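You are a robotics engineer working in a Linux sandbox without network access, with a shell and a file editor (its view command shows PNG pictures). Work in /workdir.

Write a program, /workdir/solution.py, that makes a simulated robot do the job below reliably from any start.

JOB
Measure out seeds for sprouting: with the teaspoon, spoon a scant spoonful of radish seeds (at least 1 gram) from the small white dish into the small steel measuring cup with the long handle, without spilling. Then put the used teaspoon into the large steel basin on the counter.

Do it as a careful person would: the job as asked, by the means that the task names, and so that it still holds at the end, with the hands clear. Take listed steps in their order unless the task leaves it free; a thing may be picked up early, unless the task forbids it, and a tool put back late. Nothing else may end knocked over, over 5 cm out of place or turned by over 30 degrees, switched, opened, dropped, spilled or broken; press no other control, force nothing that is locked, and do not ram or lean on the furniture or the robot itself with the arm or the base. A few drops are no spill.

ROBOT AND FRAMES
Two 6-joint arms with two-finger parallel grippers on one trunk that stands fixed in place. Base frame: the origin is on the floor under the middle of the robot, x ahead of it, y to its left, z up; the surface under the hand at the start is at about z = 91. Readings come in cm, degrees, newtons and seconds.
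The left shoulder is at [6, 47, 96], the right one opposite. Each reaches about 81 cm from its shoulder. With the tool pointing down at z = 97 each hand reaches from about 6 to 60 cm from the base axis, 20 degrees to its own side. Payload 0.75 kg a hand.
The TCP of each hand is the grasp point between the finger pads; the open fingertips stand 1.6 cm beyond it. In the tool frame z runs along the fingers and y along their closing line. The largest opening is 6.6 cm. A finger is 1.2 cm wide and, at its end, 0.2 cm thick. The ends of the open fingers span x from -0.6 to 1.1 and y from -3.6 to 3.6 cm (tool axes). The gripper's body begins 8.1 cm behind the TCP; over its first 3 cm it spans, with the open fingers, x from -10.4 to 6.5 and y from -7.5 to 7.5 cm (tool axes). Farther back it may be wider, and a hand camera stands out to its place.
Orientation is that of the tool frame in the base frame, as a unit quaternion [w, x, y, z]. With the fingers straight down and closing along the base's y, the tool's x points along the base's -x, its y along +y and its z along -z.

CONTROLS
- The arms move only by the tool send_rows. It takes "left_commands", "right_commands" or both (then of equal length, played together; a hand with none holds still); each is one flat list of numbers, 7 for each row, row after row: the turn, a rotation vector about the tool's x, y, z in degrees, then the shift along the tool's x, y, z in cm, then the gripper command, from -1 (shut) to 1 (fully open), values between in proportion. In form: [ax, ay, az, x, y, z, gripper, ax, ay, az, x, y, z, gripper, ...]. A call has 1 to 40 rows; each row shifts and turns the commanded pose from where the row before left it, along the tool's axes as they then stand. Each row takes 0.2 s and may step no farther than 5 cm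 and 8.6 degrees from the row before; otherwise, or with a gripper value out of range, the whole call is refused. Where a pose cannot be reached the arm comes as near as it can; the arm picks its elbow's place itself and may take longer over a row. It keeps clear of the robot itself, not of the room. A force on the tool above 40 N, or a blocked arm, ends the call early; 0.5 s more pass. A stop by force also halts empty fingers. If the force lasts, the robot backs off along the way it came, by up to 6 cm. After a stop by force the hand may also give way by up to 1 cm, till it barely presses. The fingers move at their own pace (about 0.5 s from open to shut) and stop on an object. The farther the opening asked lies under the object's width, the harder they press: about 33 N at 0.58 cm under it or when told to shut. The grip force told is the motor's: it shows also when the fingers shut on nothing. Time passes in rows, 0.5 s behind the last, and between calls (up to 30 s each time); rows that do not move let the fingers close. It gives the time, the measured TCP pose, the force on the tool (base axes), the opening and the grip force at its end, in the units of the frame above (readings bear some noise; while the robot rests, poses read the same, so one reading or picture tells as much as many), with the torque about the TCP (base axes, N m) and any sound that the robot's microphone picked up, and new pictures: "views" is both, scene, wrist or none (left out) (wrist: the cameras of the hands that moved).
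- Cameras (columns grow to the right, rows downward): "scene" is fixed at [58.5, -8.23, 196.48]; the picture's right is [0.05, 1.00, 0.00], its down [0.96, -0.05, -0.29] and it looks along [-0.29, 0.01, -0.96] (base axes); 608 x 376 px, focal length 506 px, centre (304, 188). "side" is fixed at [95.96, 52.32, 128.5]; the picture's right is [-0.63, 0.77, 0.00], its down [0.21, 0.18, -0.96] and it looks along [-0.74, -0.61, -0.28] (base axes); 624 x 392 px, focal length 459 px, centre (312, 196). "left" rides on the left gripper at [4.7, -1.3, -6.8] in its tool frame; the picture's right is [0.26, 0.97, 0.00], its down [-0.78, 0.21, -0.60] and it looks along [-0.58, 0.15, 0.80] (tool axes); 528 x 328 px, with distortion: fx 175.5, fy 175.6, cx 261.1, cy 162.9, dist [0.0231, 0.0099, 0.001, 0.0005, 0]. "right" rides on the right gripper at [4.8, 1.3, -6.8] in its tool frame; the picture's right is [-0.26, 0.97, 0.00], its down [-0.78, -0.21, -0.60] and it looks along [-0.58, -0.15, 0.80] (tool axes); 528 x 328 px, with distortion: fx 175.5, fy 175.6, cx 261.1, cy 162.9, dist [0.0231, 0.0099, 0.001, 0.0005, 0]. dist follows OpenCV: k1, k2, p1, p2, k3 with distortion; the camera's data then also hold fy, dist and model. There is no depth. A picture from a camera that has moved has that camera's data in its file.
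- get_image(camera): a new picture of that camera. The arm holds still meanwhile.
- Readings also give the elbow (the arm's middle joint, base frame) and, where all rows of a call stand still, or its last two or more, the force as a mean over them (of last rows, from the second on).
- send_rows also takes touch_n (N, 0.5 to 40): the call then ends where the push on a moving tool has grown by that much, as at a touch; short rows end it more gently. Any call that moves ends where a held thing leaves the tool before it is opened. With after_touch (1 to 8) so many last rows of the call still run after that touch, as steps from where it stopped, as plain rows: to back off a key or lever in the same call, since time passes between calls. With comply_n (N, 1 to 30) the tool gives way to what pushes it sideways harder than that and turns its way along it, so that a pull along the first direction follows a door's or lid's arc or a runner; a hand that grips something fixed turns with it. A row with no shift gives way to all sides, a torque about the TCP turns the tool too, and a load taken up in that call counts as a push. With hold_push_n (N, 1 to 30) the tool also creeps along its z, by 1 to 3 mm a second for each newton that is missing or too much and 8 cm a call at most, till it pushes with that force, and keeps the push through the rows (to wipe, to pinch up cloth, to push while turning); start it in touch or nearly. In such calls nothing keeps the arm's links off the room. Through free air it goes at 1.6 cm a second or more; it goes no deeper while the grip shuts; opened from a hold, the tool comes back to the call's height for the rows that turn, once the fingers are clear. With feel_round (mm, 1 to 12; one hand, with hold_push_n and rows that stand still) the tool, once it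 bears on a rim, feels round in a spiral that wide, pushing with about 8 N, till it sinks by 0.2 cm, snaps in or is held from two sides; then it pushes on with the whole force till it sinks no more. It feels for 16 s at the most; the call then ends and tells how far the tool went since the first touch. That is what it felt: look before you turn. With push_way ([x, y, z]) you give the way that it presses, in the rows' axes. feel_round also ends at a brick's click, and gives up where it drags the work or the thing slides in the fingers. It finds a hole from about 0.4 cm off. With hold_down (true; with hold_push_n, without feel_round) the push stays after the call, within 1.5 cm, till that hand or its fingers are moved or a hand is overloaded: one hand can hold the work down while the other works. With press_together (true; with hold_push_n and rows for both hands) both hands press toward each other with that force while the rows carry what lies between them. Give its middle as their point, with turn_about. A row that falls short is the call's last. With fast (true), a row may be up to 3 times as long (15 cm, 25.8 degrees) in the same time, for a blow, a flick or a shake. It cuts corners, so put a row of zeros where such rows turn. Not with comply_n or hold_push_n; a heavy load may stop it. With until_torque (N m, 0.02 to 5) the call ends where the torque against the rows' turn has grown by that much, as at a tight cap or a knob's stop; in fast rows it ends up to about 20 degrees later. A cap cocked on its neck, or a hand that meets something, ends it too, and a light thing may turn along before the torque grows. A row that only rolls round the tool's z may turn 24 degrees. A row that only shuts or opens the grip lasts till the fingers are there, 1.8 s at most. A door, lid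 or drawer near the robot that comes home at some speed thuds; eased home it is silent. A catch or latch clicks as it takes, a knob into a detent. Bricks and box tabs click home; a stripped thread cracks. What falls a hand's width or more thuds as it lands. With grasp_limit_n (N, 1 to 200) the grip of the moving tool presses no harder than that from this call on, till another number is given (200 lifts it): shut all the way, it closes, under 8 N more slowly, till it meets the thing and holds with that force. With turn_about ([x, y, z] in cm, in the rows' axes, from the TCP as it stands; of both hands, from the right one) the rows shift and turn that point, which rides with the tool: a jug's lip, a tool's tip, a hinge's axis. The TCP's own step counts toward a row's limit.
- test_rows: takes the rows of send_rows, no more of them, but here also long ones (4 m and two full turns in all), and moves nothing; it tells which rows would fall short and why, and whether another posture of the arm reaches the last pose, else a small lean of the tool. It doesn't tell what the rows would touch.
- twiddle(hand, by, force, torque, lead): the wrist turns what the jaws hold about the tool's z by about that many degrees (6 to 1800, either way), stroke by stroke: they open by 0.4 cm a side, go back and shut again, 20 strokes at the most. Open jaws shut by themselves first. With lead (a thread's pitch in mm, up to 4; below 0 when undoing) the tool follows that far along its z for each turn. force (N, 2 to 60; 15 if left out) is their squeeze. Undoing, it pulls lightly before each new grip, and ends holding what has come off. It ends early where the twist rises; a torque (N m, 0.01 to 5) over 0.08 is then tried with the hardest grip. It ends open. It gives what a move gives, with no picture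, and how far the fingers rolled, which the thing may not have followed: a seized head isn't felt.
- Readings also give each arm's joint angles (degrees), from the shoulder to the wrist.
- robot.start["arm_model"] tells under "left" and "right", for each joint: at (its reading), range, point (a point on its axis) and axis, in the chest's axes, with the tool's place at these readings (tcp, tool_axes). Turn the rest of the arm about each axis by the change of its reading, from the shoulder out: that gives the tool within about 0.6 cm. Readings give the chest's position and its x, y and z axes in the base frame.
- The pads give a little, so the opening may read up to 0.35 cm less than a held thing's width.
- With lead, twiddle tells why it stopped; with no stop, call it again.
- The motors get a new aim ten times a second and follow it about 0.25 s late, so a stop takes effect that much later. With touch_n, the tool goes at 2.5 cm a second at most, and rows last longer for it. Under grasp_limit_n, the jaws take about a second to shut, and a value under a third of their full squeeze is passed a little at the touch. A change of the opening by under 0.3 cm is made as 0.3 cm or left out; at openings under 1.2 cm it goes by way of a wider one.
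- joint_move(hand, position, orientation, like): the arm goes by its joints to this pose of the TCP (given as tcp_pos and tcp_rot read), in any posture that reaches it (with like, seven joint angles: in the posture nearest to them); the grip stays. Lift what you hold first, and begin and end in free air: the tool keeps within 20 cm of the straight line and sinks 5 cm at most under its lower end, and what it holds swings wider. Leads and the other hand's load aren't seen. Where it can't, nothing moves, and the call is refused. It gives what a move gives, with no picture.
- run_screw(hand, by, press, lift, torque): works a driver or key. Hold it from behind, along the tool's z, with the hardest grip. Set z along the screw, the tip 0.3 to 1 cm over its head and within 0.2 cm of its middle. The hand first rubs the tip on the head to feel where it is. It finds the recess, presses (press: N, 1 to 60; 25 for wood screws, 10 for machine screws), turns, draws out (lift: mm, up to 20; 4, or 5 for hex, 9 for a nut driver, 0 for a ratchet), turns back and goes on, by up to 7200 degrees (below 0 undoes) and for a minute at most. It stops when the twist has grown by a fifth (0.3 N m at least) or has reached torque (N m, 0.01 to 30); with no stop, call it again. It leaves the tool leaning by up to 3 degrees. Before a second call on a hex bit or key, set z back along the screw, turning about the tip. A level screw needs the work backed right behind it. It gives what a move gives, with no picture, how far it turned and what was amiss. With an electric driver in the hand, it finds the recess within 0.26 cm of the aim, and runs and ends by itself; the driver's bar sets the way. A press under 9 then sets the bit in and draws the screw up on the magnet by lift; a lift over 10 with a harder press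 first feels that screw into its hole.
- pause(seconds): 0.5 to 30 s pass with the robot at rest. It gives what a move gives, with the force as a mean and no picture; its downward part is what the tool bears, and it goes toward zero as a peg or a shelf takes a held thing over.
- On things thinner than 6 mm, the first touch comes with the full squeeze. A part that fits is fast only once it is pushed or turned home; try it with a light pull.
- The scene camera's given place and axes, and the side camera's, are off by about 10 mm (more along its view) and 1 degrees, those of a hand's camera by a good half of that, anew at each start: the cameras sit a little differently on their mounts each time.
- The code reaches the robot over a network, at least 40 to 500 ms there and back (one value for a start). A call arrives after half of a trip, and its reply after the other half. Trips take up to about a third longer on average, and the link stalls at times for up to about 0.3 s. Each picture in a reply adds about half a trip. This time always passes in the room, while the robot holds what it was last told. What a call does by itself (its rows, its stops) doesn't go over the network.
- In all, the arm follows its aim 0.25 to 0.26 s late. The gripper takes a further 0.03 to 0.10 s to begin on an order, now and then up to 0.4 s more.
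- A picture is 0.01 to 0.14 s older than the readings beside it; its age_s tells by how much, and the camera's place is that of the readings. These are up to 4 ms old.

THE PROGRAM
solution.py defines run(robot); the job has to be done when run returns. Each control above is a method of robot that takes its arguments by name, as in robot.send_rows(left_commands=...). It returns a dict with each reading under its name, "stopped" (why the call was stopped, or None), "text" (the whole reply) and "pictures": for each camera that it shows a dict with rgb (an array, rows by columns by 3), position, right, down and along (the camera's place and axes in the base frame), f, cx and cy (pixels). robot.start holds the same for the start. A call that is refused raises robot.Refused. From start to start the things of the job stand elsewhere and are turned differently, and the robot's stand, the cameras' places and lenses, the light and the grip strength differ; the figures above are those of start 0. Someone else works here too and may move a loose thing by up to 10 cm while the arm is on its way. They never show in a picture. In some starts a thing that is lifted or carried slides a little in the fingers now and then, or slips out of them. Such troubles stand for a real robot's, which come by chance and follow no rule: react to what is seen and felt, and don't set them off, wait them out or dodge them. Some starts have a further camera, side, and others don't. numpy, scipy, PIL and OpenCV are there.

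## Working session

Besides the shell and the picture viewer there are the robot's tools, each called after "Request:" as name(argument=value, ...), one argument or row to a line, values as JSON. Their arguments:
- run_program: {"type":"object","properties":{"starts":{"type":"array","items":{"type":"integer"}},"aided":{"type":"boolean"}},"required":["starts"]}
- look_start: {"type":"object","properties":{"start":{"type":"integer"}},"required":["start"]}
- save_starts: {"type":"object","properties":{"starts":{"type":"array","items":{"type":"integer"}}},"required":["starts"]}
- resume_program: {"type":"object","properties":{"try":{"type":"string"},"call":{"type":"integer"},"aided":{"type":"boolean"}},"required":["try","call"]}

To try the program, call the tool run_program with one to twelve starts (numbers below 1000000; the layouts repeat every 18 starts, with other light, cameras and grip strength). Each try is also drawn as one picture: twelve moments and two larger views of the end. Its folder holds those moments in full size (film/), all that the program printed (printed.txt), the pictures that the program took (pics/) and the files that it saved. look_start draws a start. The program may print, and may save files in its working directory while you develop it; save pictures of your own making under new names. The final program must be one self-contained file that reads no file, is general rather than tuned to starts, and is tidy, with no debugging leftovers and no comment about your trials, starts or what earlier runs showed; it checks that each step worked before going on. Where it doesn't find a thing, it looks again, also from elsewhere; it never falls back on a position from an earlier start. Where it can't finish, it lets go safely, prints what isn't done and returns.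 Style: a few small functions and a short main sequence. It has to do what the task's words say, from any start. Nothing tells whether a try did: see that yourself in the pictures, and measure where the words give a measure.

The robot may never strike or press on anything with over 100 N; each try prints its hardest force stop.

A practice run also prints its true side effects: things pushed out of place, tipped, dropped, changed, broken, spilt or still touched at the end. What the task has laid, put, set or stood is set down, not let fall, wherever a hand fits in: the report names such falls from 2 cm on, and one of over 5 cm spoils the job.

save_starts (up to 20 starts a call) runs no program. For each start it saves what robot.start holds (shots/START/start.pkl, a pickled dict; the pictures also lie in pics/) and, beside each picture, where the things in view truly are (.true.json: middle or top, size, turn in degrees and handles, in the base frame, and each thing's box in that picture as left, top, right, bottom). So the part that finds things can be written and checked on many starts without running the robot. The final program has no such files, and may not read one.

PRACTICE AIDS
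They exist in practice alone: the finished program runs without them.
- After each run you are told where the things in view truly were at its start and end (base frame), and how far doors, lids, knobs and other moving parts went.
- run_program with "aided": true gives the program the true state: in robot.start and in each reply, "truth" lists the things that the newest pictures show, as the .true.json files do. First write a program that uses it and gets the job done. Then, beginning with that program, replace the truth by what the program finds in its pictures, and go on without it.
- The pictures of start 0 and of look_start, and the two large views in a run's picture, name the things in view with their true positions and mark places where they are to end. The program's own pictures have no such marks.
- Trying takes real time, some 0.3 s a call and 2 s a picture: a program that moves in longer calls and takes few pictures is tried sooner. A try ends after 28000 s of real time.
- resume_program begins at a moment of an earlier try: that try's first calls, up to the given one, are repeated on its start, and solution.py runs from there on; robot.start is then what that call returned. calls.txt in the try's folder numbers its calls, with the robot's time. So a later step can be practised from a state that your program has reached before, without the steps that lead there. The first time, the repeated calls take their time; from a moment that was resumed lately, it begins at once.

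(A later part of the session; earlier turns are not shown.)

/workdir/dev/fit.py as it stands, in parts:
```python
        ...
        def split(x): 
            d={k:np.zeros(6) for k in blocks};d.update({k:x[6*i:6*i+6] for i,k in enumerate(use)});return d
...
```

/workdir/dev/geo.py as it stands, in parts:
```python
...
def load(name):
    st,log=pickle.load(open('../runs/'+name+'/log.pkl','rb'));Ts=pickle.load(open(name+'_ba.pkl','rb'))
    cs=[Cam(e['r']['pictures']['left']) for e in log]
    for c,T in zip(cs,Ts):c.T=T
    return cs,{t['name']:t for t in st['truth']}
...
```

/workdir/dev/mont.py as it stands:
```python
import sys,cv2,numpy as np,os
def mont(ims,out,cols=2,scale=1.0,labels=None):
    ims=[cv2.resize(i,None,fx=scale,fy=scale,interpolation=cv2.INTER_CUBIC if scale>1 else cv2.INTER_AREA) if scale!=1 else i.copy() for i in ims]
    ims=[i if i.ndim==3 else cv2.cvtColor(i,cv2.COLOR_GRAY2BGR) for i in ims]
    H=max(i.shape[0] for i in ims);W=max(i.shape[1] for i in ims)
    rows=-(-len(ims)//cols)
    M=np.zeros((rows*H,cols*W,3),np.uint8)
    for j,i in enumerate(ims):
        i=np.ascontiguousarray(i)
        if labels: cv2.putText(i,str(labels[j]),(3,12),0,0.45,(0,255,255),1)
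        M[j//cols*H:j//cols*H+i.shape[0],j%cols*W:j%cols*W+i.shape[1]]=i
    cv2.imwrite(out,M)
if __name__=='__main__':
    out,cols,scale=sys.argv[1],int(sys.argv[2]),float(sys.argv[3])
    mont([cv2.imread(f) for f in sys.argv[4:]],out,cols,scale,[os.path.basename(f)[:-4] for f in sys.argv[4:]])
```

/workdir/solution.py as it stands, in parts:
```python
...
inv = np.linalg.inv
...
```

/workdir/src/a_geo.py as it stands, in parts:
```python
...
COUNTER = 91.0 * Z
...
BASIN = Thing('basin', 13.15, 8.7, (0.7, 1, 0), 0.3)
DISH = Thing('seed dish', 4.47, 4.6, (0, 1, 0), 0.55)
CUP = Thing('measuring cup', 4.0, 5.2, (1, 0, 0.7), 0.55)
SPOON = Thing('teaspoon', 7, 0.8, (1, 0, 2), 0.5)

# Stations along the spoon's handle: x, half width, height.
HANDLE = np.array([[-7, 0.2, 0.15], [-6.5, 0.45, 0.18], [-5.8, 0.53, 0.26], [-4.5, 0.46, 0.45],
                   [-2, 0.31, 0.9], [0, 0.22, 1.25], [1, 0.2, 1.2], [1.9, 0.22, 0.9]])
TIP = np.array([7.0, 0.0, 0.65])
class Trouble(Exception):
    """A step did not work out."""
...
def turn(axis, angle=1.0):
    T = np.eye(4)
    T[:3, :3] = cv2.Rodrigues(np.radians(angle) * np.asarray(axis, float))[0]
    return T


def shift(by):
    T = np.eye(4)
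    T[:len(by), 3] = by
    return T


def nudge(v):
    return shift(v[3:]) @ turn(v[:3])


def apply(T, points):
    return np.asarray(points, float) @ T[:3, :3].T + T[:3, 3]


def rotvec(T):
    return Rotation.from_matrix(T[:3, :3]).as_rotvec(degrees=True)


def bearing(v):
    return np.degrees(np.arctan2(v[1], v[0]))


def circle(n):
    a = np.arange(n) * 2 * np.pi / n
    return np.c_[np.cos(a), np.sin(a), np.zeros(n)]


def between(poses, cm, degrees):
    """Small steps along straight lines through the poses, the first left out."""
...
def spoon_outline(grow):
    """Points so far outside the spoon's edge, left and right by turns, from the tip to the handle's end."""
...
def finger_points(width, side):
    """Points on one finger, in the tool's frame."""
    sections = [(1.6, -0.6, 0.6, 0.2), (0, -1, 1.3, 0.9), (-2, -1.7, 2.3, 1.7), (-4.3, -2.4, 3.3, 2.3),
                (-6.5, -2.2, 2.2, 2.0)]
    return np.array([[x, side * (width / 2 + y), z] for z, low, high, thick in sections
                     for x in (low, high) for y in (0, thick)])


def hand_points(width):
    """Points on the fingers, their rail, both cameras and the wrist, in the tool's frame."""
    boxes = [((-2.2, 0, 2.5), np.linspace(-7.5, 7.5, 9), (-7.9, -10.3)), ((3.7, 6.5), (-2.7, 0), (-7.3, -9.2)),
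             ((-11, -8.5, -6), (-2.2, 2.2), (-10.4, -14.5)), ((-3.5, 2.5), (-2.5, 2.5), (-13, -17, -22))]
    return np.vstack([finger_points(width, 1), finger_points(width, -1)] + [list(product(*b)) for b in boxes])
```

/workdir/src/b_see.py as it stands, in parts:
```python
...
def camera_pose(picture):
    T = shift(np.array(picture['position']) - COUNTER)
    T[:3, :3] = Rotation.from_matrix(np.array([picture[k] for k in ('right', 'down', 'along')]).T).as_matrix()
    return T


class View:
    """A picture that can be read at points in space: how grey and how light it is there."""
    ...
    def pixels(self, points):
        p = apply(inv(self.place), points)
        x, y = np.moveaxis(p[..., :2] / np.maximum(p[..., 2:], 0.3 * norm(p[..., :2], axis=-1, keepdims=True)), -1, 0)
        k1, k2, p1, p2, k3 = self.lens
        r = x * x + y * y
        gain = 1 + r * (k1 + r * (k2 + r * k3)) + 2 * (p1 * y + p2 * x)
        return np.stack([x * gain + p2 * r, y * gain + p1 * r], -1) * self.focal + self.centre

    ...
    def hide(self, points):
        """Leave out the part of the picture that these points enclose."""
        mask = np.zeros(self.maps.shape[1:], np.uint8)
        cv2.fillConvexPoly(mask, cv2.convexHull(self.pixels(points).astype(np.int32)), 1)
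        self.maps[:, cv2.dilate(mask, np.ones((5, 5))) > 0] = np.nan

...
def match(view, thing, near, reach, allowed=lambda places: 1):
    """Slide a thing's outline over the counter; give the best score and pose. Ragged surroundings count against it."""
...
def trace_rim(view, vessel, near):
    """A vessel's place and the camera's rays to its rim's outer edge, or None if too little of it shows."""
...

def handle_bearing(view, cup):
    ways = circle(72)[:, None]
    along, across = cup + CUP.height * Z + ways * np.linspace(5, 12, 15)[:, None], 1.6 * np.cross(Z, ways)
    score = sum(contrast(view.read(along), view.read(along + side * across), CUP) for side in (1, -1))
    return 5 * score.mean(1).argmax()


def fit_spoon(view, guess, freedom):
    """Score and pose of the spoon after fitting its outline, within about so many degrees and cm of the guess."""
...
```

```bash
cd /workdir && cat > src/c_arm.py <<'E'


# ---------------------------------------------------------------- the arms

UPPER_ARM, FOREARM, HAND, CRANK = 30.594, 30.0, 20.0, 11.31
JOINT_RANGE = np.array([[-120, -60, 26, -150, 12, -172], [120, 68, 165, 150, 124, 172]])
JOINT_PLAY = np.array([0.1, 1.0, 0.5, 0.12, 0.22, 0.15])
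# How far off the joints' zeros, the camera's mount and the robot's stand are likely to be.
LIKELY_ERRORS = np.array([1.8, 0.7, 0.7, 2, 2, 2, 0.4, 0.4, 0.4, 0.5, 0.5, 0.5, 0.4, 0.4, 1, 2, 2, 0.6])
OPEN, AJAR, SHUT = 1.0, -0.1, -1.0


def forward(q):
    return (turn(Z, q[0]) @ turn(Y, q[1] + CRANK) @ shift(UPPER_ARM * Z) @ turn(Y, q[2] - CRANK) @ shift(FOREARM * Z)
            @ turn(Z, q[3]) @ turn(Y, q[4]) @ turn(Z, q[5]) @ shift(HAND * Z))


def backward(T):
    """Joint angles for a tool pose given from the shoulder; out of reach, the elbow comes out straight."""
    wrist = apply(T, -HAND * Z)
    bend = np.arccos(np.clip((wrist @ wrist - UPPER_ARM ** 2 - FOREARM ** 2) / (2 * UPPER_ARM * FOREARM), -1, 1))
    lift = bearing([wrist[2], norm(wrist[:2])]) - bearing([UPPER_ARM + FOREARM * np.cos(bend), FOREARM * np.sin(bend)])
    R = turn(Y, -lift - np.degrees(bend)) @ turn(Z, -bearing(wrist)) @ T
    return np.array([bearing(wrist), lift - CRANK, np.degrees(bend) + CRANK,
                     bearing(R[:, 2]), bearing([R[2, 2], norm(R[:2, 2])]), bearing([-R[2, 0], R[2, 1]])])


def by_joints(stations):
    return [q for a, b in zip(stations, stations[1:])
            for q in np.linspace(a, b, int(max(abs(b - a) / [3, 3, 4, 5, 5, 7])) + 2)[1:]]


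class Arm:
    """One arm, with what has been learnt of its errors. `hold` is the tool's pose in the frame of a held spoon."""

    def __init__(self, robot, side, counter):
        self.robot, self.side, self.counter = robot, side, counter
        self.sign = -1 if side == 'left' else 1
        self.shoulder = shift([6, -47 * self.sign, 96] - COUNTER)
        self.errors, self.calibrated, self.hold, self.grip = np.zeros(18), False, None, OPEN
        self.read(robot.start)
        self.aim, self.slack = self.q, np.zeros(6)
        self.mount = inv(self.pose()) @ camera_pose(robot.start['pictures'][side])

    def read(self, reply):
        T = shift(reply[self.side + '_tcp_pos'] - COUNTER)
        T[:3, :3] = Rotation.from_quat(np.roll(reply[self.side + '_tcp_rot'], -1)).as_matrix()
        self.q, self.width = backward(inv(self.shoulder) @ T), reply[self.side + '_grip_width']

    def pose(self, q=None):
        return nudge(self.errors[12:]) @ self.shoulder @ forward((self.q if q is None else q) + self.errors[:6])

    def joints(self, pose):
        return backward(inv(nudge(self.errors[12:]) @ self.shoulder) @ pose) - self.errors[:6]

    def camera(self, q):
        return self.pose(q) @ self.mount @ nudge(self.errors[6:12])

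    def heading(self, point):
        return bearing(point - self.shoulder[:3, 3])

    def clearance(self, pose, hold):
        points = HAND_POINTS if hold is None else np.vstack([HAND_POINTS, apply(inv(hold), SPOON_POINTS)])
        return self.counter.clearance(apply(pose, points))

    def ease(self, poses, hold=None):
        """Up to 1 where the arm takes all poses with room to spare, below 0 at a joint's limit or an obstacle."""
        ease = 1
        for pose in poses:
            q = self.joints(pose)
            ease = min(ease, min(q - JOINT_RANGE[0]) / 14, min(JOINT_RANGE[1] - q) / 8)
            if ease < 0:
                break
            ease = min(ease, self.clearance(pose, hold) / 1.5)
        return ease

    def play(self, path):
        """Run through joint angles, taking up each joint's play where it changes direction."""
        rows = []
        for move in np.diff([self.q, *path], axis=0):
            slack = np.clip(self.slack + 8 * move, -1, 1)
            aim = self.aim + move + JOINT_PLAY * (slack - self.slack)
            poses = [forward(self.aim)] + between([forward(self.aim), forward(aim)], 4.8, 8.4)
            steps = [inv(A) @ B for A, B in zip(poses, poses[1:])]
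            rows += [[*rotvec(step), *step[:3, 3], self.grip] for step in steps]
            self.aim, self.slack = aim, slack
        for part in np.array_split(rows, len(rows) // 40 + 1):
            reply = self.robot.send_rows(**{self.side + '_commands': part.ravel().tolist()})
            self.read(reply)
            if reply['stopped'] or 'out of reach' in reply['text']:
                self.aim, self.slack = self.q, np.zeros(6)
                raise Trouble(f'the {self.side} arm was stopped: {reply["stopped"] or "out of reach"}')

    def follow(self, poses, cm=1.0, degrees=4.0):
        self.play([self.joints(pose) for pose in between([self.pose(), *poses], cm, degrees)])

    def travel(self, pose):
        """Swing to a pose by the joints, raising the shoulder as much as it takes to pass over things."""
        goal, up = self.joints(pose), -np.eye(6)[1]
        room = min(3, self.clearance(self.pose(), self.hold) - 0.3, self.clearance(pose, self.hold) - 0.3)
        for first, last in sorted(product((0, 8, 16, 24), repeat=2), key=sum):
            path = by_joints([self.q, self.q + first * up, goal + last * up, goal])
            if all(self.clearance(self.pose(q), self.hold) > room for q in path):
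                break
        self.play(path)

    def settle(self, pose):
        for _ in range(2):
            if norm((self.pose() - pose)[:3, 3]) > 0.15:
                self.follow([pose])

    def touch_down(self, pose):
        """Sink to a pose on a surface, in the end by small steps till the hand no longer follows."""
        self.follow([raised(pose, 0.9)], cm=0.6)
        for height in np.arange(0.6, -1, -0.2):
            self.follow([raised(pose, height)])
            if self.pose()[2, 3] - pose[2, 3] - height > 0.22:
                break

    def set_grip(self, grip):
        self.grip = grip
        self.play([self.q] * 3)

    def rest(self):
        self.travel(self.shoulder @ shift([24, 0, 18]) @ turn(Y, 165))

    def look(self):
        view = View(self.robot.get_image(camera=self.side)['pictures'][self.side])
        view.q = backward(inv(self.shoulder) @ view.place @ inv(self.mount))
        view.place = self.camera(view.q)
        for side in (1, -1):
            view.hide(apply(self.pose(view.q), finger_points(self.width, side)))
        return view

    def look_at(self, point, spin=0, tilt=0, roll=0, distance=12):
        """Point the hand at something from above, leaning out as far as the reach demands, and take a picture."""
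        over = shift(point) @ turn(Z, self.heading(point)) @ turn(X, roll)
        poses = [over @ turn(Y, 180 - tilt - more) @ turn(Z, spin) @ shift(-(distance + back) * Z)
                 for back in (0, 4) for more in range(0, 45, 5)]
        self.travel(easiest(poses, lambda pose: self.ease([pose], self.hold), 'look from above'))
        return self.look()

    def calibrate(self, vessel):
        """Learn the arm's errors from how a vessel's rim appears from many sides."""
        place = self.counter.place(vessel)
        views = [self.look_at(place + vessel.height * Z, spin, tilt, roll, distance + vessel.radius)
                 for spin, tilt, roll, distance in CALIBRATION_VIEWS]
        for _ in range(2):
            rims = [(view.q, rim[1]) for view in views if (rim := trace_rim(view, vessel, place))]

            def misfit(x):
                self.errors = x * LIKELY_ERRORS
                return np.hstack([x] + [rim_misfit(self.camera(q), rays, vessel, place) for q, rays in rims])

            fit = least_squares(misfit, self.errors / LIKELY_ERRORS)
            self.errors = fit.x * LIKELY_ERRORS
            for view in views:
                view.place = self.camera(view.q)
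        self.calibrated = len(rims) >= 6 and fit.cost < 6 * len(rims)
        note('calibrate', self.side, len(rims), fit.cost, self.errors, views=views, vessel=vessel, place=place)
        if not self.calibrated:
            self.errors = np.zeros(18)
            raise Trouble(f'the views of the {vessel.name} do not agree')


# Spin, outward tilt, sideways roll and distance of the hand.
CALIBRATION_VIEWS = [(0, 0, 0, 6), (-60, 10, 25, 8), (-120, 25, 0, 11), (-120, 0, -20, 6), (-45, 30, -20, 7),
                     (0, 25, 0, 14), (45, 30, 20, 7), (120, 0, 20, 6), (120, 25, 0, 11), (60, 10, -25, 8)]
E
cat > src/d_job.py <<'E'


# ---------------------------------------------------------------- the things on the counter

class Counter:
    """Where the things stand."""

    def __init__(self):
        self.poses, self.front = {}, np.inf

    def place(self, thing):
        return self.poses[thing][:3, 3]

    def walls(self):
        """Centre, inner radius, outer radius and height of all that stands in the way."""
        for thing, pose in self.poses.items():
            if thing is not SPOON:
                yield pose[:3, 3], 11 if thing is BASIN else -9, thing.radius + 0.3, thing.height + 0.2
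            if thing is CUP:
                yield from ((apply(pose, x * X), -9, 1.7, thing.height + 0.2) for x in (6, 8.5, 11))

    def clearance(self, points):
        least = BACK_OF_WORK - points[:, 0].max()
        for centre, inner, outer, height in self.walls():
            r = norm(points[:, :2] - centre[:2], axis=1)
            least = min(least, np.maximum(np.maximum(r - outer, inner - r), points[:, 2] - height).min())
        return least

    def survey(self, views):
        """Find every thing anew, going on to further views while one is missing."""
        found = {}

        def allowed(places):
            taken = [norm(places - pose[:3, 3], axis=-1) < thing.radius + 1 for thing, pose in found.items()]
            return ~np.any(taken + [abs(places[..., 0] - MIDDLE_OF_WORK[0]) > 25], axis=0)

        for view in views:
            for thing in [thing for thing in THINGS if thing not in found]:
                score, pose = match(view, thing, MIDDLE_OF_WORK, 30 if thing is SPOON else 42, allowed)
                note('survey', thing.name, score, pose[:2, 3], bearing(pose[:, 0]))
                if score > thing.least_score:
                    found[thing] = pose @ turn(Z, handle_bearing(view, pose[:3, 3]) if thing is CUP else 0)
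            self.poses.update(found)
            if len(found) == len(THINGS):
                self.front = min(self.front, self.place(SPOON)[0], self.place(BASIN)[0] - 9)
                return
        raise Trouble('cannot find the ' + ' or the '.join(thing.name for thing in THINGS if thing not in found))


def overviews(left, right):
    """The counter from the fixed camera, then from each hand."""
    for arm in (left, right):
        arm.rest()
    yield View(left.robot.get_image(camera='scene')['pictures']['scene'])
    for arm, aside in ((left, 0), (left, 20), (right, -20)):
        view = arm.look_at(MIDDLE_OF_WORK + aside * Y, distance=28)
        arm.rest()
        yield view


def locate(arm, vessel):
    """Look closely at a vessel and correct its place."""
    view = arm.look_at(arm.counter.place(vessel) + vessel.height * Z)
    rim = trace_rim(view, vessel, arm.counter.place(vessel))
    note('locate', vessel.name, rim and rim[0] - arm.counter.place(vessel), views=[view], vessel=vessel, place=arm.counter.place(vessel))
    if not rim:
        raise Trouble(f'the {vessel.name} is not where it was')
    arm.counter.poses[vessel][:3, 3] = rim[0]
    return view


# ---------------------------------------------------------------- handling the spoon

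def grasp(x, lean, yaw=0, roll=0):
    """The tool's pose in the spoon's frame: fingertips on the counter at x, leaning so far toward the bowl."""
    height = 0.6 * abs(np.sin(np.radians(lean)))
    return shift([x, 0, height]) @ turn(Z, yaw) @ turn(X, roll) @ turn(Y, 180 - lean) @ shift(-1.6 * Z)


SCOOPING_HOLDS = [grasp(-3.5, lean) for lean in (40, 35, 44, 30, 25)]
CARRYING_HOLDS = [grasp(-2.5, lean, yaw) for lean in (0, 10, -10, 20, -20, 30, -30) for yaw in (0, 180)]


def ease_of_grasp(arm, spoon, hold):
    return arm.ease([spoon @ hold, raised(spoon @ hold, HOVER)])


def pick_up(arm, hold):
    spoon = arm.counter.poses[SPOON]
    arm.grip = OPEN
    view = arm.look_at(spoon[:3, 3], spin=np.clip(arm.joints(spoon @ hold)[5], -120, 120))
    score, spoon = fit_spoon(view, match(view, SPOON, spoon[:3, 3], 3)[1], ON_COUNTER)
    note('spoon', score, spoon[:2, 3], bearing(spoon[:, 0]), view=view, spoon=spoon)
    if score < 0.4 or ease_of_grasp(arm, spoon, hold) < -0.2:
        raise Trouble('the teaspoon is not where it was')
    arm.grip = AJAR
    arm.travel(raised(spoon @ hold, HOVER))
    arm.settle(raised(spoon @ hold, HOVER))
    view = arm.look()
    score, again = fit_spoon(view, spoon, ON_COUNTER / 2)
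    note('hover', score, (inv(spoon) @ again)[:2, 3], bearing((inv(spoon) @ again)[:, 0]), view=view, spoon=again)
    if score < 0.25:
        raise Trouble('the teaspoon is not where it was')
    arm.touch_down(spoon @ hold)
    arm.set_grip(SHUT)
    measured = inv(spoon) @ arm.pose()
    note('grasped', arm.width, (measured - hold)[:3, 3], rotvec(measured @ inv(hold)), arm=arm)
    arm.hold = shift((measured - hold)[:3, 3] * [1, 0, 1]) @ hold @ turn(Y, rotvec(inv(hold) @ measured)[1])
    arm.follow([raised(arm.pose(), HOVER)])
    note('lifted', arm.width, arm=arm)


def set_down(arm, spoon):
    arm.travel(raised(spoon @ arm.hold, HOVER))
    arm.touch_down(spoon @ arm.hold)
    note('down', arm.width, (arm.pose() - spoon @ arm.hold)[:3, 3], arm=arm)
    arm.hold, arm.counter.poses[SPOON] = None, spoon
    arm.set_grip(AJAR)
    arm.follow([raised(arm.pose(), HOVER)])


def free_spots(counter):
    """Poses in which the spoon can lie on the counter, well clear of its front edge and of the other things."""
    for x, y, yaw in product(counter.front + np.arange(2, 20, 2), range(-14, 24, 2), range(-180, 180, 15)):
        spoon = shift([x, y]) @ turn(Z, yaw)
        points = apply(spoon, SPOON_POINTS)
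        if points[:, 0].min() > counter.front and counter.clearance(points) > 2 \
                and norm(spoon[:3, 3] - counter.place(BASIN)) > BASIN.radius:
            yield spoon


def take_spoon(arm, holds, helper):
    """Get the spoon into this hand by one of the holds; the helper first lays it out for that if need be."""
    def ease(arm, spoon, holds):
        return max(ease_of_grasp(arm, spoon, hold) for hold in holds)

    def pick(arm, holds):
        pick_up(arm, easiest(holds, lambda hold: ease_of_grasp(arm, poses[SPOON], hold), 'grasp the teaspoon'))

    poses = arm.counter.poses
    if helper.hold is None and ease(arm, poses[SPOON], holds) < 0.4:
        pick(helper, CARRYING_HOLDS)
    if helper.hold is not None:
        set_down(helper, easiest(free_spots(arm.counter),
                                 lambda spoon: min(ease(helper, spoon, [helper.hold]), ease(arm, spoon, holds)),
                                 'lay the teaspoon out'))
        if helper is not arm:
            helper.rest()
    pick(arm, holds)


def best_holds(arm, holds, paths):
    """Those of the holds with which the arm can best take the spoon along one of the paths."""
    eases = [max(arm.ease(spoon @ hold for spoon in path) for path in paths) for hold in holds]
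    return [hold for hold, ease in zip(holds, eases) if ease > max(eases) - 0.25]


def best_path(arm, paths, purpose):
    return easiest(([spoon @ arm.hold for spoon in path] for path in paths), arm.ease, purpose)


def spoon_paths(arm, vessel, strokes, rolls=(0,)):
    """Spoon poses for strokes given as (tip ahead of the vessel's centre, tip's height, pitch), from many sides."""
    place = arm.counter.place(vessel)
    return [[shift(place) @ turn(Z, arm.heading(place) + yaw) @ shift([ahead, 0, height]) @ turn(X, roll * (pitch > 20))
             @ turn(Y, pitch) @ shift(-TIP) for ahead, height, pitch in stroke]
            for roll in rolls for stroke in strokes for yaw in sorted(range(-100, 101, 10), key=abs)]


# ---------------------------------------------------------------- the job

# The pitch is as flat as the dish's near rim, under the handle, lets it be.
SWEEP = [(-1, 0.45, 54), (0, 0.45, 46), (1, 0.45, 39), (2, 0.45, 34), (3.6, 0.45, 30)]
RISE = [(3.7, 1.5, 22.5), (3.8, 3, 11), (3.6, 4.5, 0), (3.2, 6, -4), (2.5, 7.8, -4)]
SCOOPS = [[(SWEEP[i][0], 6.5, SWEEP[i][2] - 15), *SWEEP[i:], *RISE] for i in range(3)]
POUR = [(1.8, 7.8, -4), (1.8, 5.8, 8), (1.2, 4, 32), (0.8, 3.2, 50), (0.8, 7, 30)]
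SET_DOWNS = [[(ahead, 1.05 + HOVER, 0), (ahead, 1.05, 0)] for ahead in (7, 6.3)]


def spoon_seeds(arm):
    """Move one spoonful from the dish to the cup."""
    locate(arm, DISH)
    scoop = best_path(arm, spoon_paths(arm, DISH, SCOOPS), 'scoop from the dish')
    pour = best_path(arm, spoon_paths(arm, CUP, [POUR], (0, 15, -15, 30, -30)), 'pour into the cup')
    arm.travel(scoop[0])
    arm.settle(scoop[0])
    for pose in scoop[1:]:
        arm.follow([pose], cm=0.4, degrees=2)
        note('scoop', arm.width, apply(arm.pose() @ inv(arm.hold), TIP) - apply(pose @ inv(arm.hold), TIP))
    note('risen', arm=arm)
    arm.follow(pour[:1], cm=0.7, degrees=3)
    arm.settle(pour[0])
    for pose in pour[1:]:
        arm.follow([pose], cm=0.5, degrees=3)
    note('poured', arm.width, arm=arm)


def measure_out_seeds(left, right):
    if not left.calibrated:
        left.calibrate(DISH)
    take_spoon(left, best_holds(left, SCOOPING_HOLDS, spoon_paths(left, DISH, SCOOPS[1:2])), left)
    for _ in range(3):
        locate(left, CUP)
        spoon_seeds(left)
    locate(left, CUP)


def put_spoon_in_basin(left, right):
    if not right.calibrated:
        right.calibrate(BASIN)
        right.rest()
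    take_spoon(right, best_holds(right, CARRYING_HOLDS, spoon_paths(right, BASIN, SET_DOWNS)), left)
    locate(right, BASIN)
    set_down(right, best_path(right, spoon_paths(right, BASIN, SET_DOWNS), 'reach into the basin')[-1] @ inv(right.hold))
    right.rest()


def run(robot):
    counter = Counter()
    left, right = Arm(robot, 'left', counter), Arm(robot, 'right', counter)
    for step in (measure_out_seeds, put_spoon_in_basin):
        for _ in range(3):
            try:
                counter.survey(overviews(left, right))
                step(left, right)
                break
            except Trouble as trouble:
                print(f'Trouble: {trouble}.')
        else:
            print('not done')
            return
E
python3 - <<'E'
a=open('/workdir/src/a_geo.py').read()
a=a.replace("""
# Stations along""","""THINGS = (BASIN, DISH, CUP, SPOON)
MIDDLE_OF_WORK, BACK_OF_WORK = np.array([45.0, 8.0, 0.0]), 72
HOVER = 3.5
ON_COUNTER = np.array([0, 0, 4, 0.4, 0.4, 0])

# Stations along""")
a=a.replace('''def nudge(v)''','''def raised(T, height):
    return shift(height * Z) @ T


def nudge(v)''')
a+='''

def easiest(options, ease, purpose):
    """The first option that is fully at ease, else the easiest."""
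    best, choice = 0, None
    for option in options:
        if (value := ease(option)) > best:
            best, choice = value, option
        if best >= 1:
            break
    if choice is None:
        raise Trouble(f'no way to {purpose}')
    note('ease', purpose, best)
    return choice


HAND_POINTS, SPOON_POINTS = hand_points(3.5), spoon_outline(0)[::3]
'''
open('/workdir/src/a_geo.py','w').write(a)
a=open('/workdir/src/b_see.py').read()
a=a.replace('''def handle_bearing''','''def rim_misfit(camera, rays, vessel, place):
    """By how much a camera's rays miss a vessel's rim, in units of their scatter, with gross misses toned down."""
    ways, eye = rays @ camera[:3, :3].T, camera[:3, 3] - place
    hits = eye + ways * (vessel.height - eye[2]) / ways[:, 2:]
    return 0.6 * np.arcsinh((norm(hits[:, :2], axis=1) / vessel.radius - 1) / 0.018)


def handle_bearing''')
open('/workdir/src/b_see.py','w').write(a)
E
cat > dev/hooks.py <<'E'


import pickle, traceback
np.set_printoptions(precision=2, suppress=True, linewidth=250)
DEV = dict(n=0, robot=None, log=[], t=0, out=open('notes.txt', 'w', buffering=1), F=0)
_View = View.__init__
def _vi(self, picture):
    _View(self, picture)
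    self.picture, self.truth = picture, DEV.get('truth')
View.__init__ = _vi

def _draw(view, pts, name):
    im = cv2.resize(np.ascontiguousarray(view.picture['rgb'][..., ::-1]), None, fx=2, fy=2)
    for P, c in pts:
        for u in view.pixels(P): cv2.circle(im, tuple(np.rint(2 * u + .5).astype(int).tolist()), 1, c, -1)
    cv2.imwrite(f'v{DEV["n"]:03d}_{name}.jpg', im)

def _slim(v): return dict(picture=v.picture, place=v.place, q=getattr(v, 'q', None), mask=np.packbits(np.isnan(v.maps[0])), truth=v.truth)

def note(tag, *a, views=(), vessel=None, place=None, view=None, spoon=None, arm=None):
    if tag == 'ease' and a[1] >= 1: return
    DEV['n'] += 1
    a = [round(float(x), 2) if isinstance(x, (float, np.floating)) else x for x in a]
    e = dict(tag=tag, a=a, n=DEV['n'], views=[_slim(v) for v in views], place=None if place is None else place.copy(), spoon=spoon, view=view and _slim(view))
    for i, v in enumerate(views):
        rim = trace_rim(v, vessel, place)
        _draw(v, [(place + vessel.height * Z + circle(30) * vessel.radius, (0, 255, 0))] + ([(apply(v.place, rim[1]), (0, 0, 255))] if rim else []), f'{tag}{i}')
    if view is not None:
        _draw(view, [(apply(spoon, spoon_outline(0)), (0, 255, 0))] if spoon is not None else [], tag)
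    if arm is not None and DEV.get('more', True):
        v = arm.look()
        S = None if arm.hold is None else arm.pose() @ inv(arm.hold)
        _draw(v, [] if S is None else [(apply(S, spoon_outline(0)), (0, 255, 0))], tag)
        e.update(view=_slim(v), spoon=S, hold=arm.hold, pose=arm.pose())
        t = {t['name']: t for t in v.truth or []}.get('teaspoon')
        if t and S is not None: a += ['TRUE', t['centre'], t['yaw'], t.get('tilt'), 'EST', apply(S, [0, 0, .7]) + COUNTER, round(bearing(S[:, 0])), round(np.degrees(np.arccos(S[2, 2])))]
    print(DEV['n'], DEV['t'], tag, *a, f'F{DEV["F"]:.0f}', file=DEV['out'])
    DEV['F'] = 0
    DEV['log'].append(e)

class _Spy:
    def __init__(self, robot): self.r = robot
    def __getattr__(self, k):
        f = getattr(self.r, k)
        if k not in ('send_rows', 'get_image', 'pause'): return f
        def g(**kw):
            r = f(**kw)
            DEV['t'], DEV['truth'] = r.get('time', DEV['t']), r.get('truth')
            for s in ('left', 'right'):
                if s + '_commands' in kw: DEV['F'] = max(DEV['F'], norm(r[s + '_contact_force']))
            if k == 'send_rows' and (r['stopped'] or 'sound' in r['text'] or 'short' in r['text']): print('TEXT', r['time'], [l for l in r['text'].split(chr(10)) if not l.startswith(('left_', 'right_', 'chest', 'time'))], file=DEV['out'])
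            return r
        return g

_run = run
def run(robot):
    try: _run(_Spy(robot))
    except Exception: traceback.print_exc(file=DEV['out']); print(traceback.format_exc()[-400:])
    finally: pickle.dump(DEV['log'], open('log.pkl', 'wb'))
E
cat > dev/build.py <<'E'
import sys,re
src=''.join(open(f'/workdir/src/{n}.py').read() for n in ('a_geo','b_see','c_arm','d_job'))
if 'final' in sys.argv:
    src=re.sub(r'(?m)^ *note\(.*\n','',src)
else:
    src+=open('/workdir/dev/hooks.py').read()
    for f in sys.argv[1:]: src+='\n'+open(f'/workdir/dev/{f}').read()
open('/workdir/solution.py','w').write(src);print(src.count('\n'),'lines')
E
cat > dev/load.py <<'E'
import pickle,json,time,sys,glob
from mont import mont
exec(''.join(open(f'/workdir/src/{n}.py').read() for n in ('a_geo','b_see','c_arm','d_job')))
np.set_printoptions(precision=2,suppress=True,linewidth=200)
NOTES=[]
def note(tag,*a,**k): NOTES.append((tag,*a))
def unslim(d):
    v=View(d['picture']);v.place=d['place'];v.q=d['q'];v.picture=d['picture'];v.truth={t['name']:t for t in d['truth'] or []}
    v.maps[:,np.unpackbits(d['mask']).reshape(v.maps.shape[1:])>0]=np.nan
    return v
def truth(s):
    T={t['name']:t for t in json.load(open(f'/workdir/shots/{s}/pics/000_scene.true.json'))['things']}
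    return {BASIN:shift(T['basin']['top'][:2]),DISH:shift(T['radish seed dish']['centre'][:2]),CUP:shift(T['measuring cup']['centre'][:2])@shift(-4.35*X),SPOON:shift(T['teaspoon']['centre'][:2])@turn(Z,T['teaspoon']['yaw'])}
E
cat > dev/t_plan.py <<'E'
import load
from load import *
class Rb: start=pickle.load(open('../shots/0/start.pkl','rb'))
def desc(h): return (round(np.degrees(np.arcsin(h[0,2]))), 'flip' if h[1,1]<0 else '')
def pick_up(arm,hold): arm.hold=hold; out.append(f'{arm.side[0]}pick{desc(hold)} {NOTES[-1][2]:.2f}')
def set_down(arm,S): arm.hold=None; arm.counter.poses[SPOON]=S; out.append(f'lay{S[:2,3].round()},{bearing(S[:,0]):.0f} {NOTES[-1][2]:.2f}')
load.pick_up,load.set_down=pick_up,set_down; Arm.rest=lambda s:None
for s in range(18):
    c=Counter();c.poses=truth(s);c.front=min(c.place(SPOON)[0],c.place(BASIN)[0]-9);L,R=Arm(Rb,'left',c),Arm(Rb,'right',c);out=[];t0=time.time()
    try:
        take_spoon(L,best_holds(L,SCOOPING_HOLDS,spoon_paths(L,DISH,SCOOPS[1:2])),L)
        p=best_path(L,spoon_paths(L,DISH,SCOOPS),'scoop');out.append(f'scoop{len(p)},{bearing((p[-1]@inv(L.hold))[:,0]):.0f} {NOTES[-1][2]:.2f}')
        p2=best_path(L,spoon_paths(L,CUP,[POUR],(0,15,-15,30,-30)),'pour');out.append(f'pour{bearing((p2[0]@inv(L.hold))[:,0]):.0f},r{np.degrees(np.arcsin((p2[3]@inv(L.hold))[2,1])):.0f} {NOTES[-1][2]:.2f} carry {L.ease(between([p[-1],p2[0]],1,4),L.hold):.2f}')
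        take_spoon(R,best_holds(R,CARRYING_HOLDS,spoon_paths(R,BASIN,SET_DOWNS)),L)
        p=best_path(R,spoon_paths(R,BASIN,SET_DOWNS),'basin');out.append(f'basin {NOTES[-1][2]:.2f}')
    except Trouble as t: out.append(str(t).upper())
    print(s,' | '.join(out),round(time.time()-t0,1))
E
cd dev && python3 t_plan.py
```

```text
0 lpick(40, '') 1.00 | scoop11,-52 0.52 | pour-44,r0 1.00 carry 0.93 | lay[32.  8.],-90 1.00 | rpick(-30, 'flip') 1.00 | basin 1.00 0.5
1 lpick(35, '') 1.00 | scoop11,-44 0.46 | pour-18,r0 1.00 carry 1.00 | lay[28.  0.],-90 1.00 | rpick(0, '') 1.00 | basin 1.00 0.4
2 lpick(30, '') 1.00 | scoop11,-39 0.40 | pour-37,r0 1.00 carry 1.00 | lay[39.  8.],-90 0.23 | rpick(-30, 'flip') 0.23 | basin 1.00 1.1
3 lpick(40, '') 1.00 | scoop11,-44 0.52 | pour-42,r0 1.00 carry 0.66 | lay[42.  4.],-90 0.46 | rpick(-30, 'flip') 0.46 | basin 1.00 0.9
4 lpick(40, '') 0.43 | scoop10,-41 0.52 | pour-42,r0 1.00 carry 0.70 | lay[40.  4.],-90 0.92 | rpick(-30, 'flip') 0.92 | basin 1.00 0.8
5 lpick(0, '') 0.40 | lay[37.  8.],-90 1.00 | lpick(35, '') 1.00 | scoop11,-35 0.46 | pour-18,r0 1.00 carry 1.00 | NO WAY TO LAY THE TEASPOON OUT 0.9
6 lpick(40, '') 1.00 | scoop10,-54 0.52 | pour-44,r0 1.00 carry 0.66 | lay[34.  2.],-90 1.00 | rpick(-10, 'flip') 1.00 | basin 1.00 0.4
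7 lpick(30, '') 1.00 | scoop11,14 0.40 | pour-11,r0 1.00 carry 1.00 | NO WAY TO LAY THE TEASPOON OUT 0.7
8 lpick(25, '') 0.52 | scoop10,-30 0.41 | pour-54,r0 1.00 carry 1.00 | lay[29.  6.],-75 1.00 | rpick(-20, 'flip') 1.00 | basin 1.00 0.5
9 lpick(44, '') 0.92 | scoop11,-55 0.56 | pour-38,r0 1.00 carry 1.00 | NO WAY TO LAY THE TEASPOON OUT 1.0
10 lpick(0, '') 0.40 | lay[36. 10.],-90 1.00 | lpick(35, '') 1.00 | scoop11,-29 0.46 | pour-11,r0 1.00 carry 1.00 | lay[36. 10.],-90 0.08 | rpick(-30, 'flip') 0.08 | basin 1.00 1.1
11 lpick(40, '') 1.00 | scoop10,-32 0.52 | pour-28,r0 1.00 carry 0.56 | lay[28.  8.],-90 1.00 | rpick(-20, 'flip') 1.00 | basin 1.00 0.4
12 lpick(0, '') 1.00 | lay[35. 10.],-90 1.00 | lpick(40, '') 1.00 | scoop11,-43 0.52 | pour-28,r0 1.00 carry 0.75 | lay[35. 10.],-90 0.33 | rpick(-30, 'flip') 0.33 | basin 1.00 1.0
13 lpick(0, '') 1.00 | lay[36.  8.],-90 1.00 | lpick(40, '') 1.00 | scoop11,-48 0.52 | pour-28,r0 1.00 carry 0.85 | lay[36. 10.],-90 0.42 | rpick(-30, 'flip') 0.42 | basin 1.00 0.8
14 lpick(44, '') 1.00 | scoop9,-53 0.56 | pour-35,r0 1.00 carry 0.76 | lay[39.  8.],-90 0.13 | rpick(-30, 'flip') 0.13 | basin 1.00 1.0
15 lpick(40, '') 1.00 | scoop10,-47 0.52 | pour-44,r0 1.00 carry 0.66 | lay[29.  2.],-90 1.00 | rpick(-10, 'flip') 1.00 | basin 1.00 0.3
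16 lpick(30, '') 1.00 | scoop11,-61 0.40 | pour-18,r0 1.00 carry 1.00 | lay[30.  6.],-90 1.00 | rpick(-20, 'flip') 1.00 | basin 1.00 0.4
17 lpick(0, '') 0.40 | lay[34. 16.],-90 1.00 | lpick(40, '') 1.00 | scoop11,-39 0.52 | pour-31,r0 1.00 carry 0.93 | NO WAY TO LAY THE TEASPOON OUT 1.0
```

```bash
cd /workdir && python3 - <<'E'
a=open('src/a_geo.py').read()
a=a.replace('''def hand_points(width):
    """Points on the fingers, their rail, both cameras and the wrist, in the tool's frame."""''','''def hand_points(width):
    """Points on the fingers (but for their tips), their rail, both cameras and the wrist, in the tool's frame."""''')
a=a.replace("[finger_points(width, 1), finger_points(width, -1)] +","[finger_points(width, side)[8:] for side in (1, -1)] +")
open('src/a_geo.py','w').write(a)
a=open('src/c_arm.py').read()
a=a.replace('''    def clearance(self, pose, hold):
        points = HAND_POINTS if hold is None else np.vstack([HAND_POINTS, apply(inv(hold), SPOON_POINTS)])
        return self.counter.clearance(apply(pose, points))

    def ease(self, poses, hold=None):''','''    def clearance(self, pose, hold, entered=None):
        """The room left round the hand, and round the spoon but for the vessel that it enters."""
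        room = self.counter.clearance(apply(pose, HAND_POINTS))
        return room if hold is None else min(room, self.counter.clearance(apply(pose @ inv(hold), SPOON_POINTS), entered))

    def ease(self, poses, hold=None, entered=None):''').replace("self.clearance(pose, hold) / 1.5","self.clearance(pose, hold, entered) / 1.5")
open('src/c_arm.py','w').write(a)
a=open('src/d_job.py').read()
a=a.replace("def walls(self):","def walls(self, entered):").replace("if thing is not SPOON:\n                yield","if thing not in (SPOON, entered):\n                yield").replace("def clearance(self, points):","def clearance(self, points, entered=None):").replace("self.walls():","self.walls(entered):")
i,j=a.index('def best_holds'),a.index('def spoon_paths')
a=a[:i]+'''def best_holds(arm, holds, vessel, strokes):
    """Those of the holds with which the arm can best make one of the strokes."""
    paths = spoon_paths(arm, vessel, strokes)
    eases = [max(arm.ease(path @ hold, hold, vessel) for path in paths) for hold in holds]
    return [hold for hold, ease in zip(holds, eases) if ease > max(eases) - 0.25]


def best_path(arm, vessel, strokes, rolls=(0,)):
    return easiest(spoon_paths(arm, vessel, strokes, rolls), lambda path: arm.ease(path @ arm.hold, arm.hold, vessel),
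                   f'reach into the {vessel.name}')


'''+a[j:]
a=a.replace("best_path(arm, spoon_paths(arm, DISH, SCOOPS), 'scoop from the dish')","best_path(arm, DISH, SCOOPS) @ arm.hold").replace("best_path(arm, spoon_paths(arm, CUP, [POUR], (0, 15, -15, 30, -30)), 'pour into the cup')","best_path(arm, CUP, [POUR], (0, 15, -15, 30, -30)) @ arm.hold")
a=a.replace("spoon_paths(left, DISH, SCOOPS[1:2])","DISH, SCOOPS[1:2]").replace("CARRYING_HOLDS, spoon_paths(right, BASIN, SET_DOWNS))","CARRYING_HOLDS, BASIN, SET_DOWNS)").replace("best_path(right, spoon_paths(right, BASIN, SET_DOWNS), 'reach into the basin')[-1] @ inv(right.hold)","best_path(right, BASIN, SET_DOWNS)[-1]")
open('src/d_job.py','w').write(a)
E
cat > dev/t_plan.py <<'E'
import load
from load import *
class Rb: start=pickle.load(open('../shots/0/start.pkl','rb'))
def desc(h): return f"({np.degrees(np.arcsin(h[0,2])):.0f}{'f' if h[1,1]<0 else ''},{np.degrees(np.arcsin(h[2,1])):.0f})"
def pick_up(arm,hold): arm.hold=hold; out.append(f'{arm.side[0]}pick{desc(hold)} {NOTES[-1][2]:.2f}')
def set_down(arm,S): arm.hold=None; arm.counter.poses[SPOON]=S; out.append(f'lay{S[:2,3].round()},{bearing(S[:,0]):.0f} {NOTES[-1][2]:.2f}')
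load.pick_up,load.set_down=pick_up,set_down; Arm.rest=lambda s:None
rng=np.random.default_rng(0);N=int(sys.argv[2]);bad=0
for n in range(N):
    s=n%18
    c=Counter();c.poses=truth(s);edge=c.place(CUP)[0]-24;out=[]
    if N>18:
        while 1:
            c.poses=truth(s);k=[SPOON,DISH,CUP][rng.integers(3)];a=rng.uniform(0,7);d=rng.uniform(4,10)*np.array([np.cos(a),np.sin(a)])
            c.poses[k]=shift(d)@c.poses[k]@turn(Z,rng.uniform(-25,25))
            if c.place(SPOON)[0]>edge+3 and c.clearance(apply(c.poses[SPOON],SPOON_POINTS))>1 and norm(c.place(SPOON)-c.place(BASIN))>13 and norm(c.place(DISH)-c.place(CUP))>10 and norm(c.place(DISH)-c.place(BASIN))>19:break
        out.append(f'{k.name} {c.place(k)[:2].round()}')
    c.front=min(c.place(SPOON)[0],c.place(BASIN)[0]-9) if sys.argv[1]=='c' else edge+1.5;L,R=Arm(Rb,'left',c),Arm(Rb,'right',c);t0=time.time();ok=1
    try:
        take_spoon(L,best_holds(L,SCOOPING_HOLDS,DISH,SCOOPS[1:2]),L)
        p=best_path(L,DISH,SCOOPS);out.append(f'scoop{len(p)},{bearing(p[-1][:,0]):.0f} {NOTES[-1][2]:.2f}')
        p2=best_path(L,CUP,[POUR],(0,15,-15,30,-30));out.append(f'pour{bearing(p2[0][:,0]):.0f},r{np.degrees(np.arcsin(p2[3][2,1])):.0f} {NOTES[-1][2]:.2f} carry {L.ease(between([p[-1],p2[0]],1,4)@L.hold,L.hold):.2f}')
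        take_spoon(R,best_holds(R,CARRYING_HOLDS,BASIN,SET_DOWNS),L)
        p=best_path(R,BASIN,SET_DOWNS);out.append(f'basin {NOTES[-1][2]:.2f}')
    except Trouble as t: out.append(str(t).upper());ok=0;bad+=1
    if N==18 or not ok: print(s,' | '.join(out if N==18 else out[:2]+out[-1:]).replace(' 1.00',''))
print(bad,'of',N)
E
cd dev && python3 t_plan.py e 18; python3 t_plan.py e 180
```

```text
0 lpick(40,0) | scoop11,-62 | pour-44,r0 carry | lay[27. -4.],-90 | rpick(10f,0) | basin 0.80
1 lpick(35,0) | scoop10,-54 | pour-18,r0 carry | lay[27.  0.],-90 | rpick(0,0) | basin
2 lpick(30,0) | scoop11,11 | pour-37,r0 carry | lay[32.  2.],-90 | rpick(-10f,0) | basin
3 lpick(40,0) | scoop10,-14 | pour-42,r0 carry 0.58 | lay[32. -6.],-90 | rpick(0,0) | basin
4 lpick(40,0) 0.43 | scoop9,-61 | pour-42,r0 carry | lay[32. -6.],-90 | rpick(0,0) | basin
5 lpick(0,0) 0.40 | lay[27.  0.],-90 | lpick(40,0) | scoop11,-15 | pour-28,r0 carry 0.60 | lay[27.  0.],-90 | rpick(0,0) | basin
6 lpick(40,0) | scoop10,-64 | pour-44,r0 carry | lay[27. -6.],-90 | rpick(0,0) | basin
7 lpick(30,0) | scoop10,-26 | pour-11,r0 carry | lay[32. -4.],-75 0.66 | rpick(10f,0) 0.66 | basin 0.76
8 lpick(25,0) 0.52 | scoop11,10 | pour-54,r0 carry | lay[27.  6.],-90 | rpick(-20f,0) | basin
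9 lpick(44,0) 0.92 | scoop11,-55 | pour-38,r0 carry | lay[27.  0.],-90 | rpick(0,0) | basin
10 lpick(0,0) 0.40 | lay[32.  6.],-90 | lpick(40,0) | scoop11,-49 | pour-31,r0 carry | lay[32. 10.],-90 | rpick(-30f,0) | basin
11 lpick(40,0) | scoop10,-62 | pour-28,r0 carry | lay[27.  8.],-90 | rpick(-20f,0) | basin
12 lpick(0,0) | lay[27.  2.],-90 | lpick(40,0) | scoop11,-13 | pour-28,r0 carry 0.61 | lay[27.  4.],-90 | rpick(-10f,0) | basin
13 lpick(0,0) | lay[27.  0.],-90 | lpick(40,0) | scoop11,-58 | pour-28,r0 carry | lay[27.  0.],-90 | rpick(0,0) | basin
14 lpick(44,0) | scoop9,-53 | pour-35,r0 carry | lay[37.  8.],-90 0.81 | rpick(-30f,0) 0.81 | basin
15 lpick(40,0) | scoop9,-67 | pour-44,r0 carry | lay[27.  0.],-90 | rpick(0,0) | basin
16 lpick(30,0) | scoop11,-81 | pour-18,r0 carry | lay[27.  4.],-90 | rpick(-10f,0) | basin
17 lpick(0,0) 0.40 | lay[32. 14.],-90 | lpick(40,0) | scoop11,-49 | pour-31,r0 carry | NO WAY TO LAY THE TEASPOON OUT
1 of 18
6 seed dish [53. -1.] | lpick(44,0) | NO WAY TO REACH INTO THE SEED DISH
14 seed dish [56.  4.] | lpick(40,0) | NO WAY TO REACH INTO THE SEED DISH
15 seed dish [52.  1.] | lpick(40,0) | NO WAY TO REACH INTO THE SEED DISH
17 measuring cup [57. 37.] | lpick(0,0) 0.40 | NO WAY TO LAY THE TEASPOON OUT
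17 measuring cup [54. 48.] | lpick(0,0) 0.40 | NO WAY TO LAY THE TEASPOON OUT
17 seed dish [46. 24.] | lpick(0,0) 0.40 | NO WAY TO LAY THE TEASPOON OUT
10 teaspoon [51.  7.] | NO WAY TO GRASP THE TEASPOON | NO WAY TO GRASP THE TEASPOON
17 teaspoon [44. 11.] | lpick(10f,0) 0.12 | NO WAY TO LAY THE TEASPOON OUT
17 measuring cup [49. 42.] | lpick(0,0) 0.40 | NO WAY TO LAY THE TEASPOON OUT
5 teaspoon [40.  2.] | NO WAY TO GRASP THE TEASPOON | NO WAY TO GRASP THE TEASPOON
17 seed dish [62. 23.] | lpick(0,0) 0.40 | NO WAY TO LAY THE TEASPOON OUT
10 teaspoon [43.  4.] | NO WAY TO GRASP THE TEASPOON | NO WAY TO GRASP THE TEASPOON
17 measuring cup [48. 33.] | lpick(0,0) 0.40 | NO WAY TO LAY THE TEASPOON OUT
5 teaspoon [49.  4.] | NO WAY TO GRASP THE TEASPOON | NO WAY TO GRASP THE TEASPOON
14 seed dish [64. 11.] | lpick(40,0) | NO WAY TO REACH INTO THE SEED DISH
17 seed dish [58. 28.] | lpick(0,0) 0.40 | NO WAY TO LAY THE TEASPOON OUT
17 measuring cup [48. 37.] | lpick(0,0) 0.40 | NO WAY TO LAY THE TEASPOON OUT
14 teaspoon [50. 11.] | NO WAY TO GRASP THE TEASPOON | NO WAY TO GRASP THE TEASPOON
17 measuring cup [45. 43.] | lpick(0,0) 0.40 | NO WAY TO LAY THE TEASPOON OUT
19 of 180
```

```bash
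cd /workdir/dev && cat > t_edge.py <<'E'
from load import *
import warnings;warnings.simplefilter('ignore')
R=[];I=[]
for s in range(54):
    d=pickle.load(open(f'../shots/{s}/start.pkl','rb'));v=View(d['pictures']['scene'])
    c=match(v,CUP,truth(s)[CUP][:3,3],5)[1][:3,3]
    r,g,b=cv2.split(cv2.GaussianBlur(d['pictures']['scene']['rgb'].astype('f4'),(0,0),.6))
    v.maps=np.array([*v.maps,12*(g-b)/(g+b+20)])
    xs=c[0]-np.arange(0,36,.25);pts=xs[:,None,None]*X+np.arange(-15,25,.5)[None,:,None]*Y
    D=abs(np.nanmedian(v.read(pts)-v.read(pts+1.5*X),2))
    e=abs(xs-c[0]+24.5)<1.6;n=(xs-c[0]>-22)&(xs<min(truth(s)[SPOON][0,3],truth(s)[BASIN][0,3]-9))
    R.append([f for st in (D[1],D[2],D[1]+.5*D[2],D[1]+.5*D[2]+.2*D[0]) for f in (st[e].max(),st[n].max(initial=0))])
R=np.array(R);print(np.sort(R,0)[[0,1,2,27,-3,-2,-1]]);print(np.argsort(R[:,4])[:4])
E
python3 t_edge.py
```

```text
[[0.07 0.   0.09 0.   0.1  0.   0.13 0.  ]
 [0.14 0.   0.12 0.   0.32 0.   0.42 0.  ]
 [0.15 0.   0.14 0.   0.43 0.   0.48 0.  ]
 [0.71 0.07 0.55 0.13 0.91 0.11 0.96 0.15]
 [1.15 0.1  1.19 0.22 1.25 0.18 1.35 0.23]
 [1.16 0.11 1.19 0.23 1.34 0.19 1.44 0.25]
 [1.18 0.14 1.33 0.26 1.37 0.2  1.48 0.26]]
[33 25 53  7]
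```

```bash
cd /workdir && python3 dev/mont.py pics/m.png 2 1.2 shots/33/pics/000_scene.png shots/53/pics/000_scene.png
```

```text
(no output)
```

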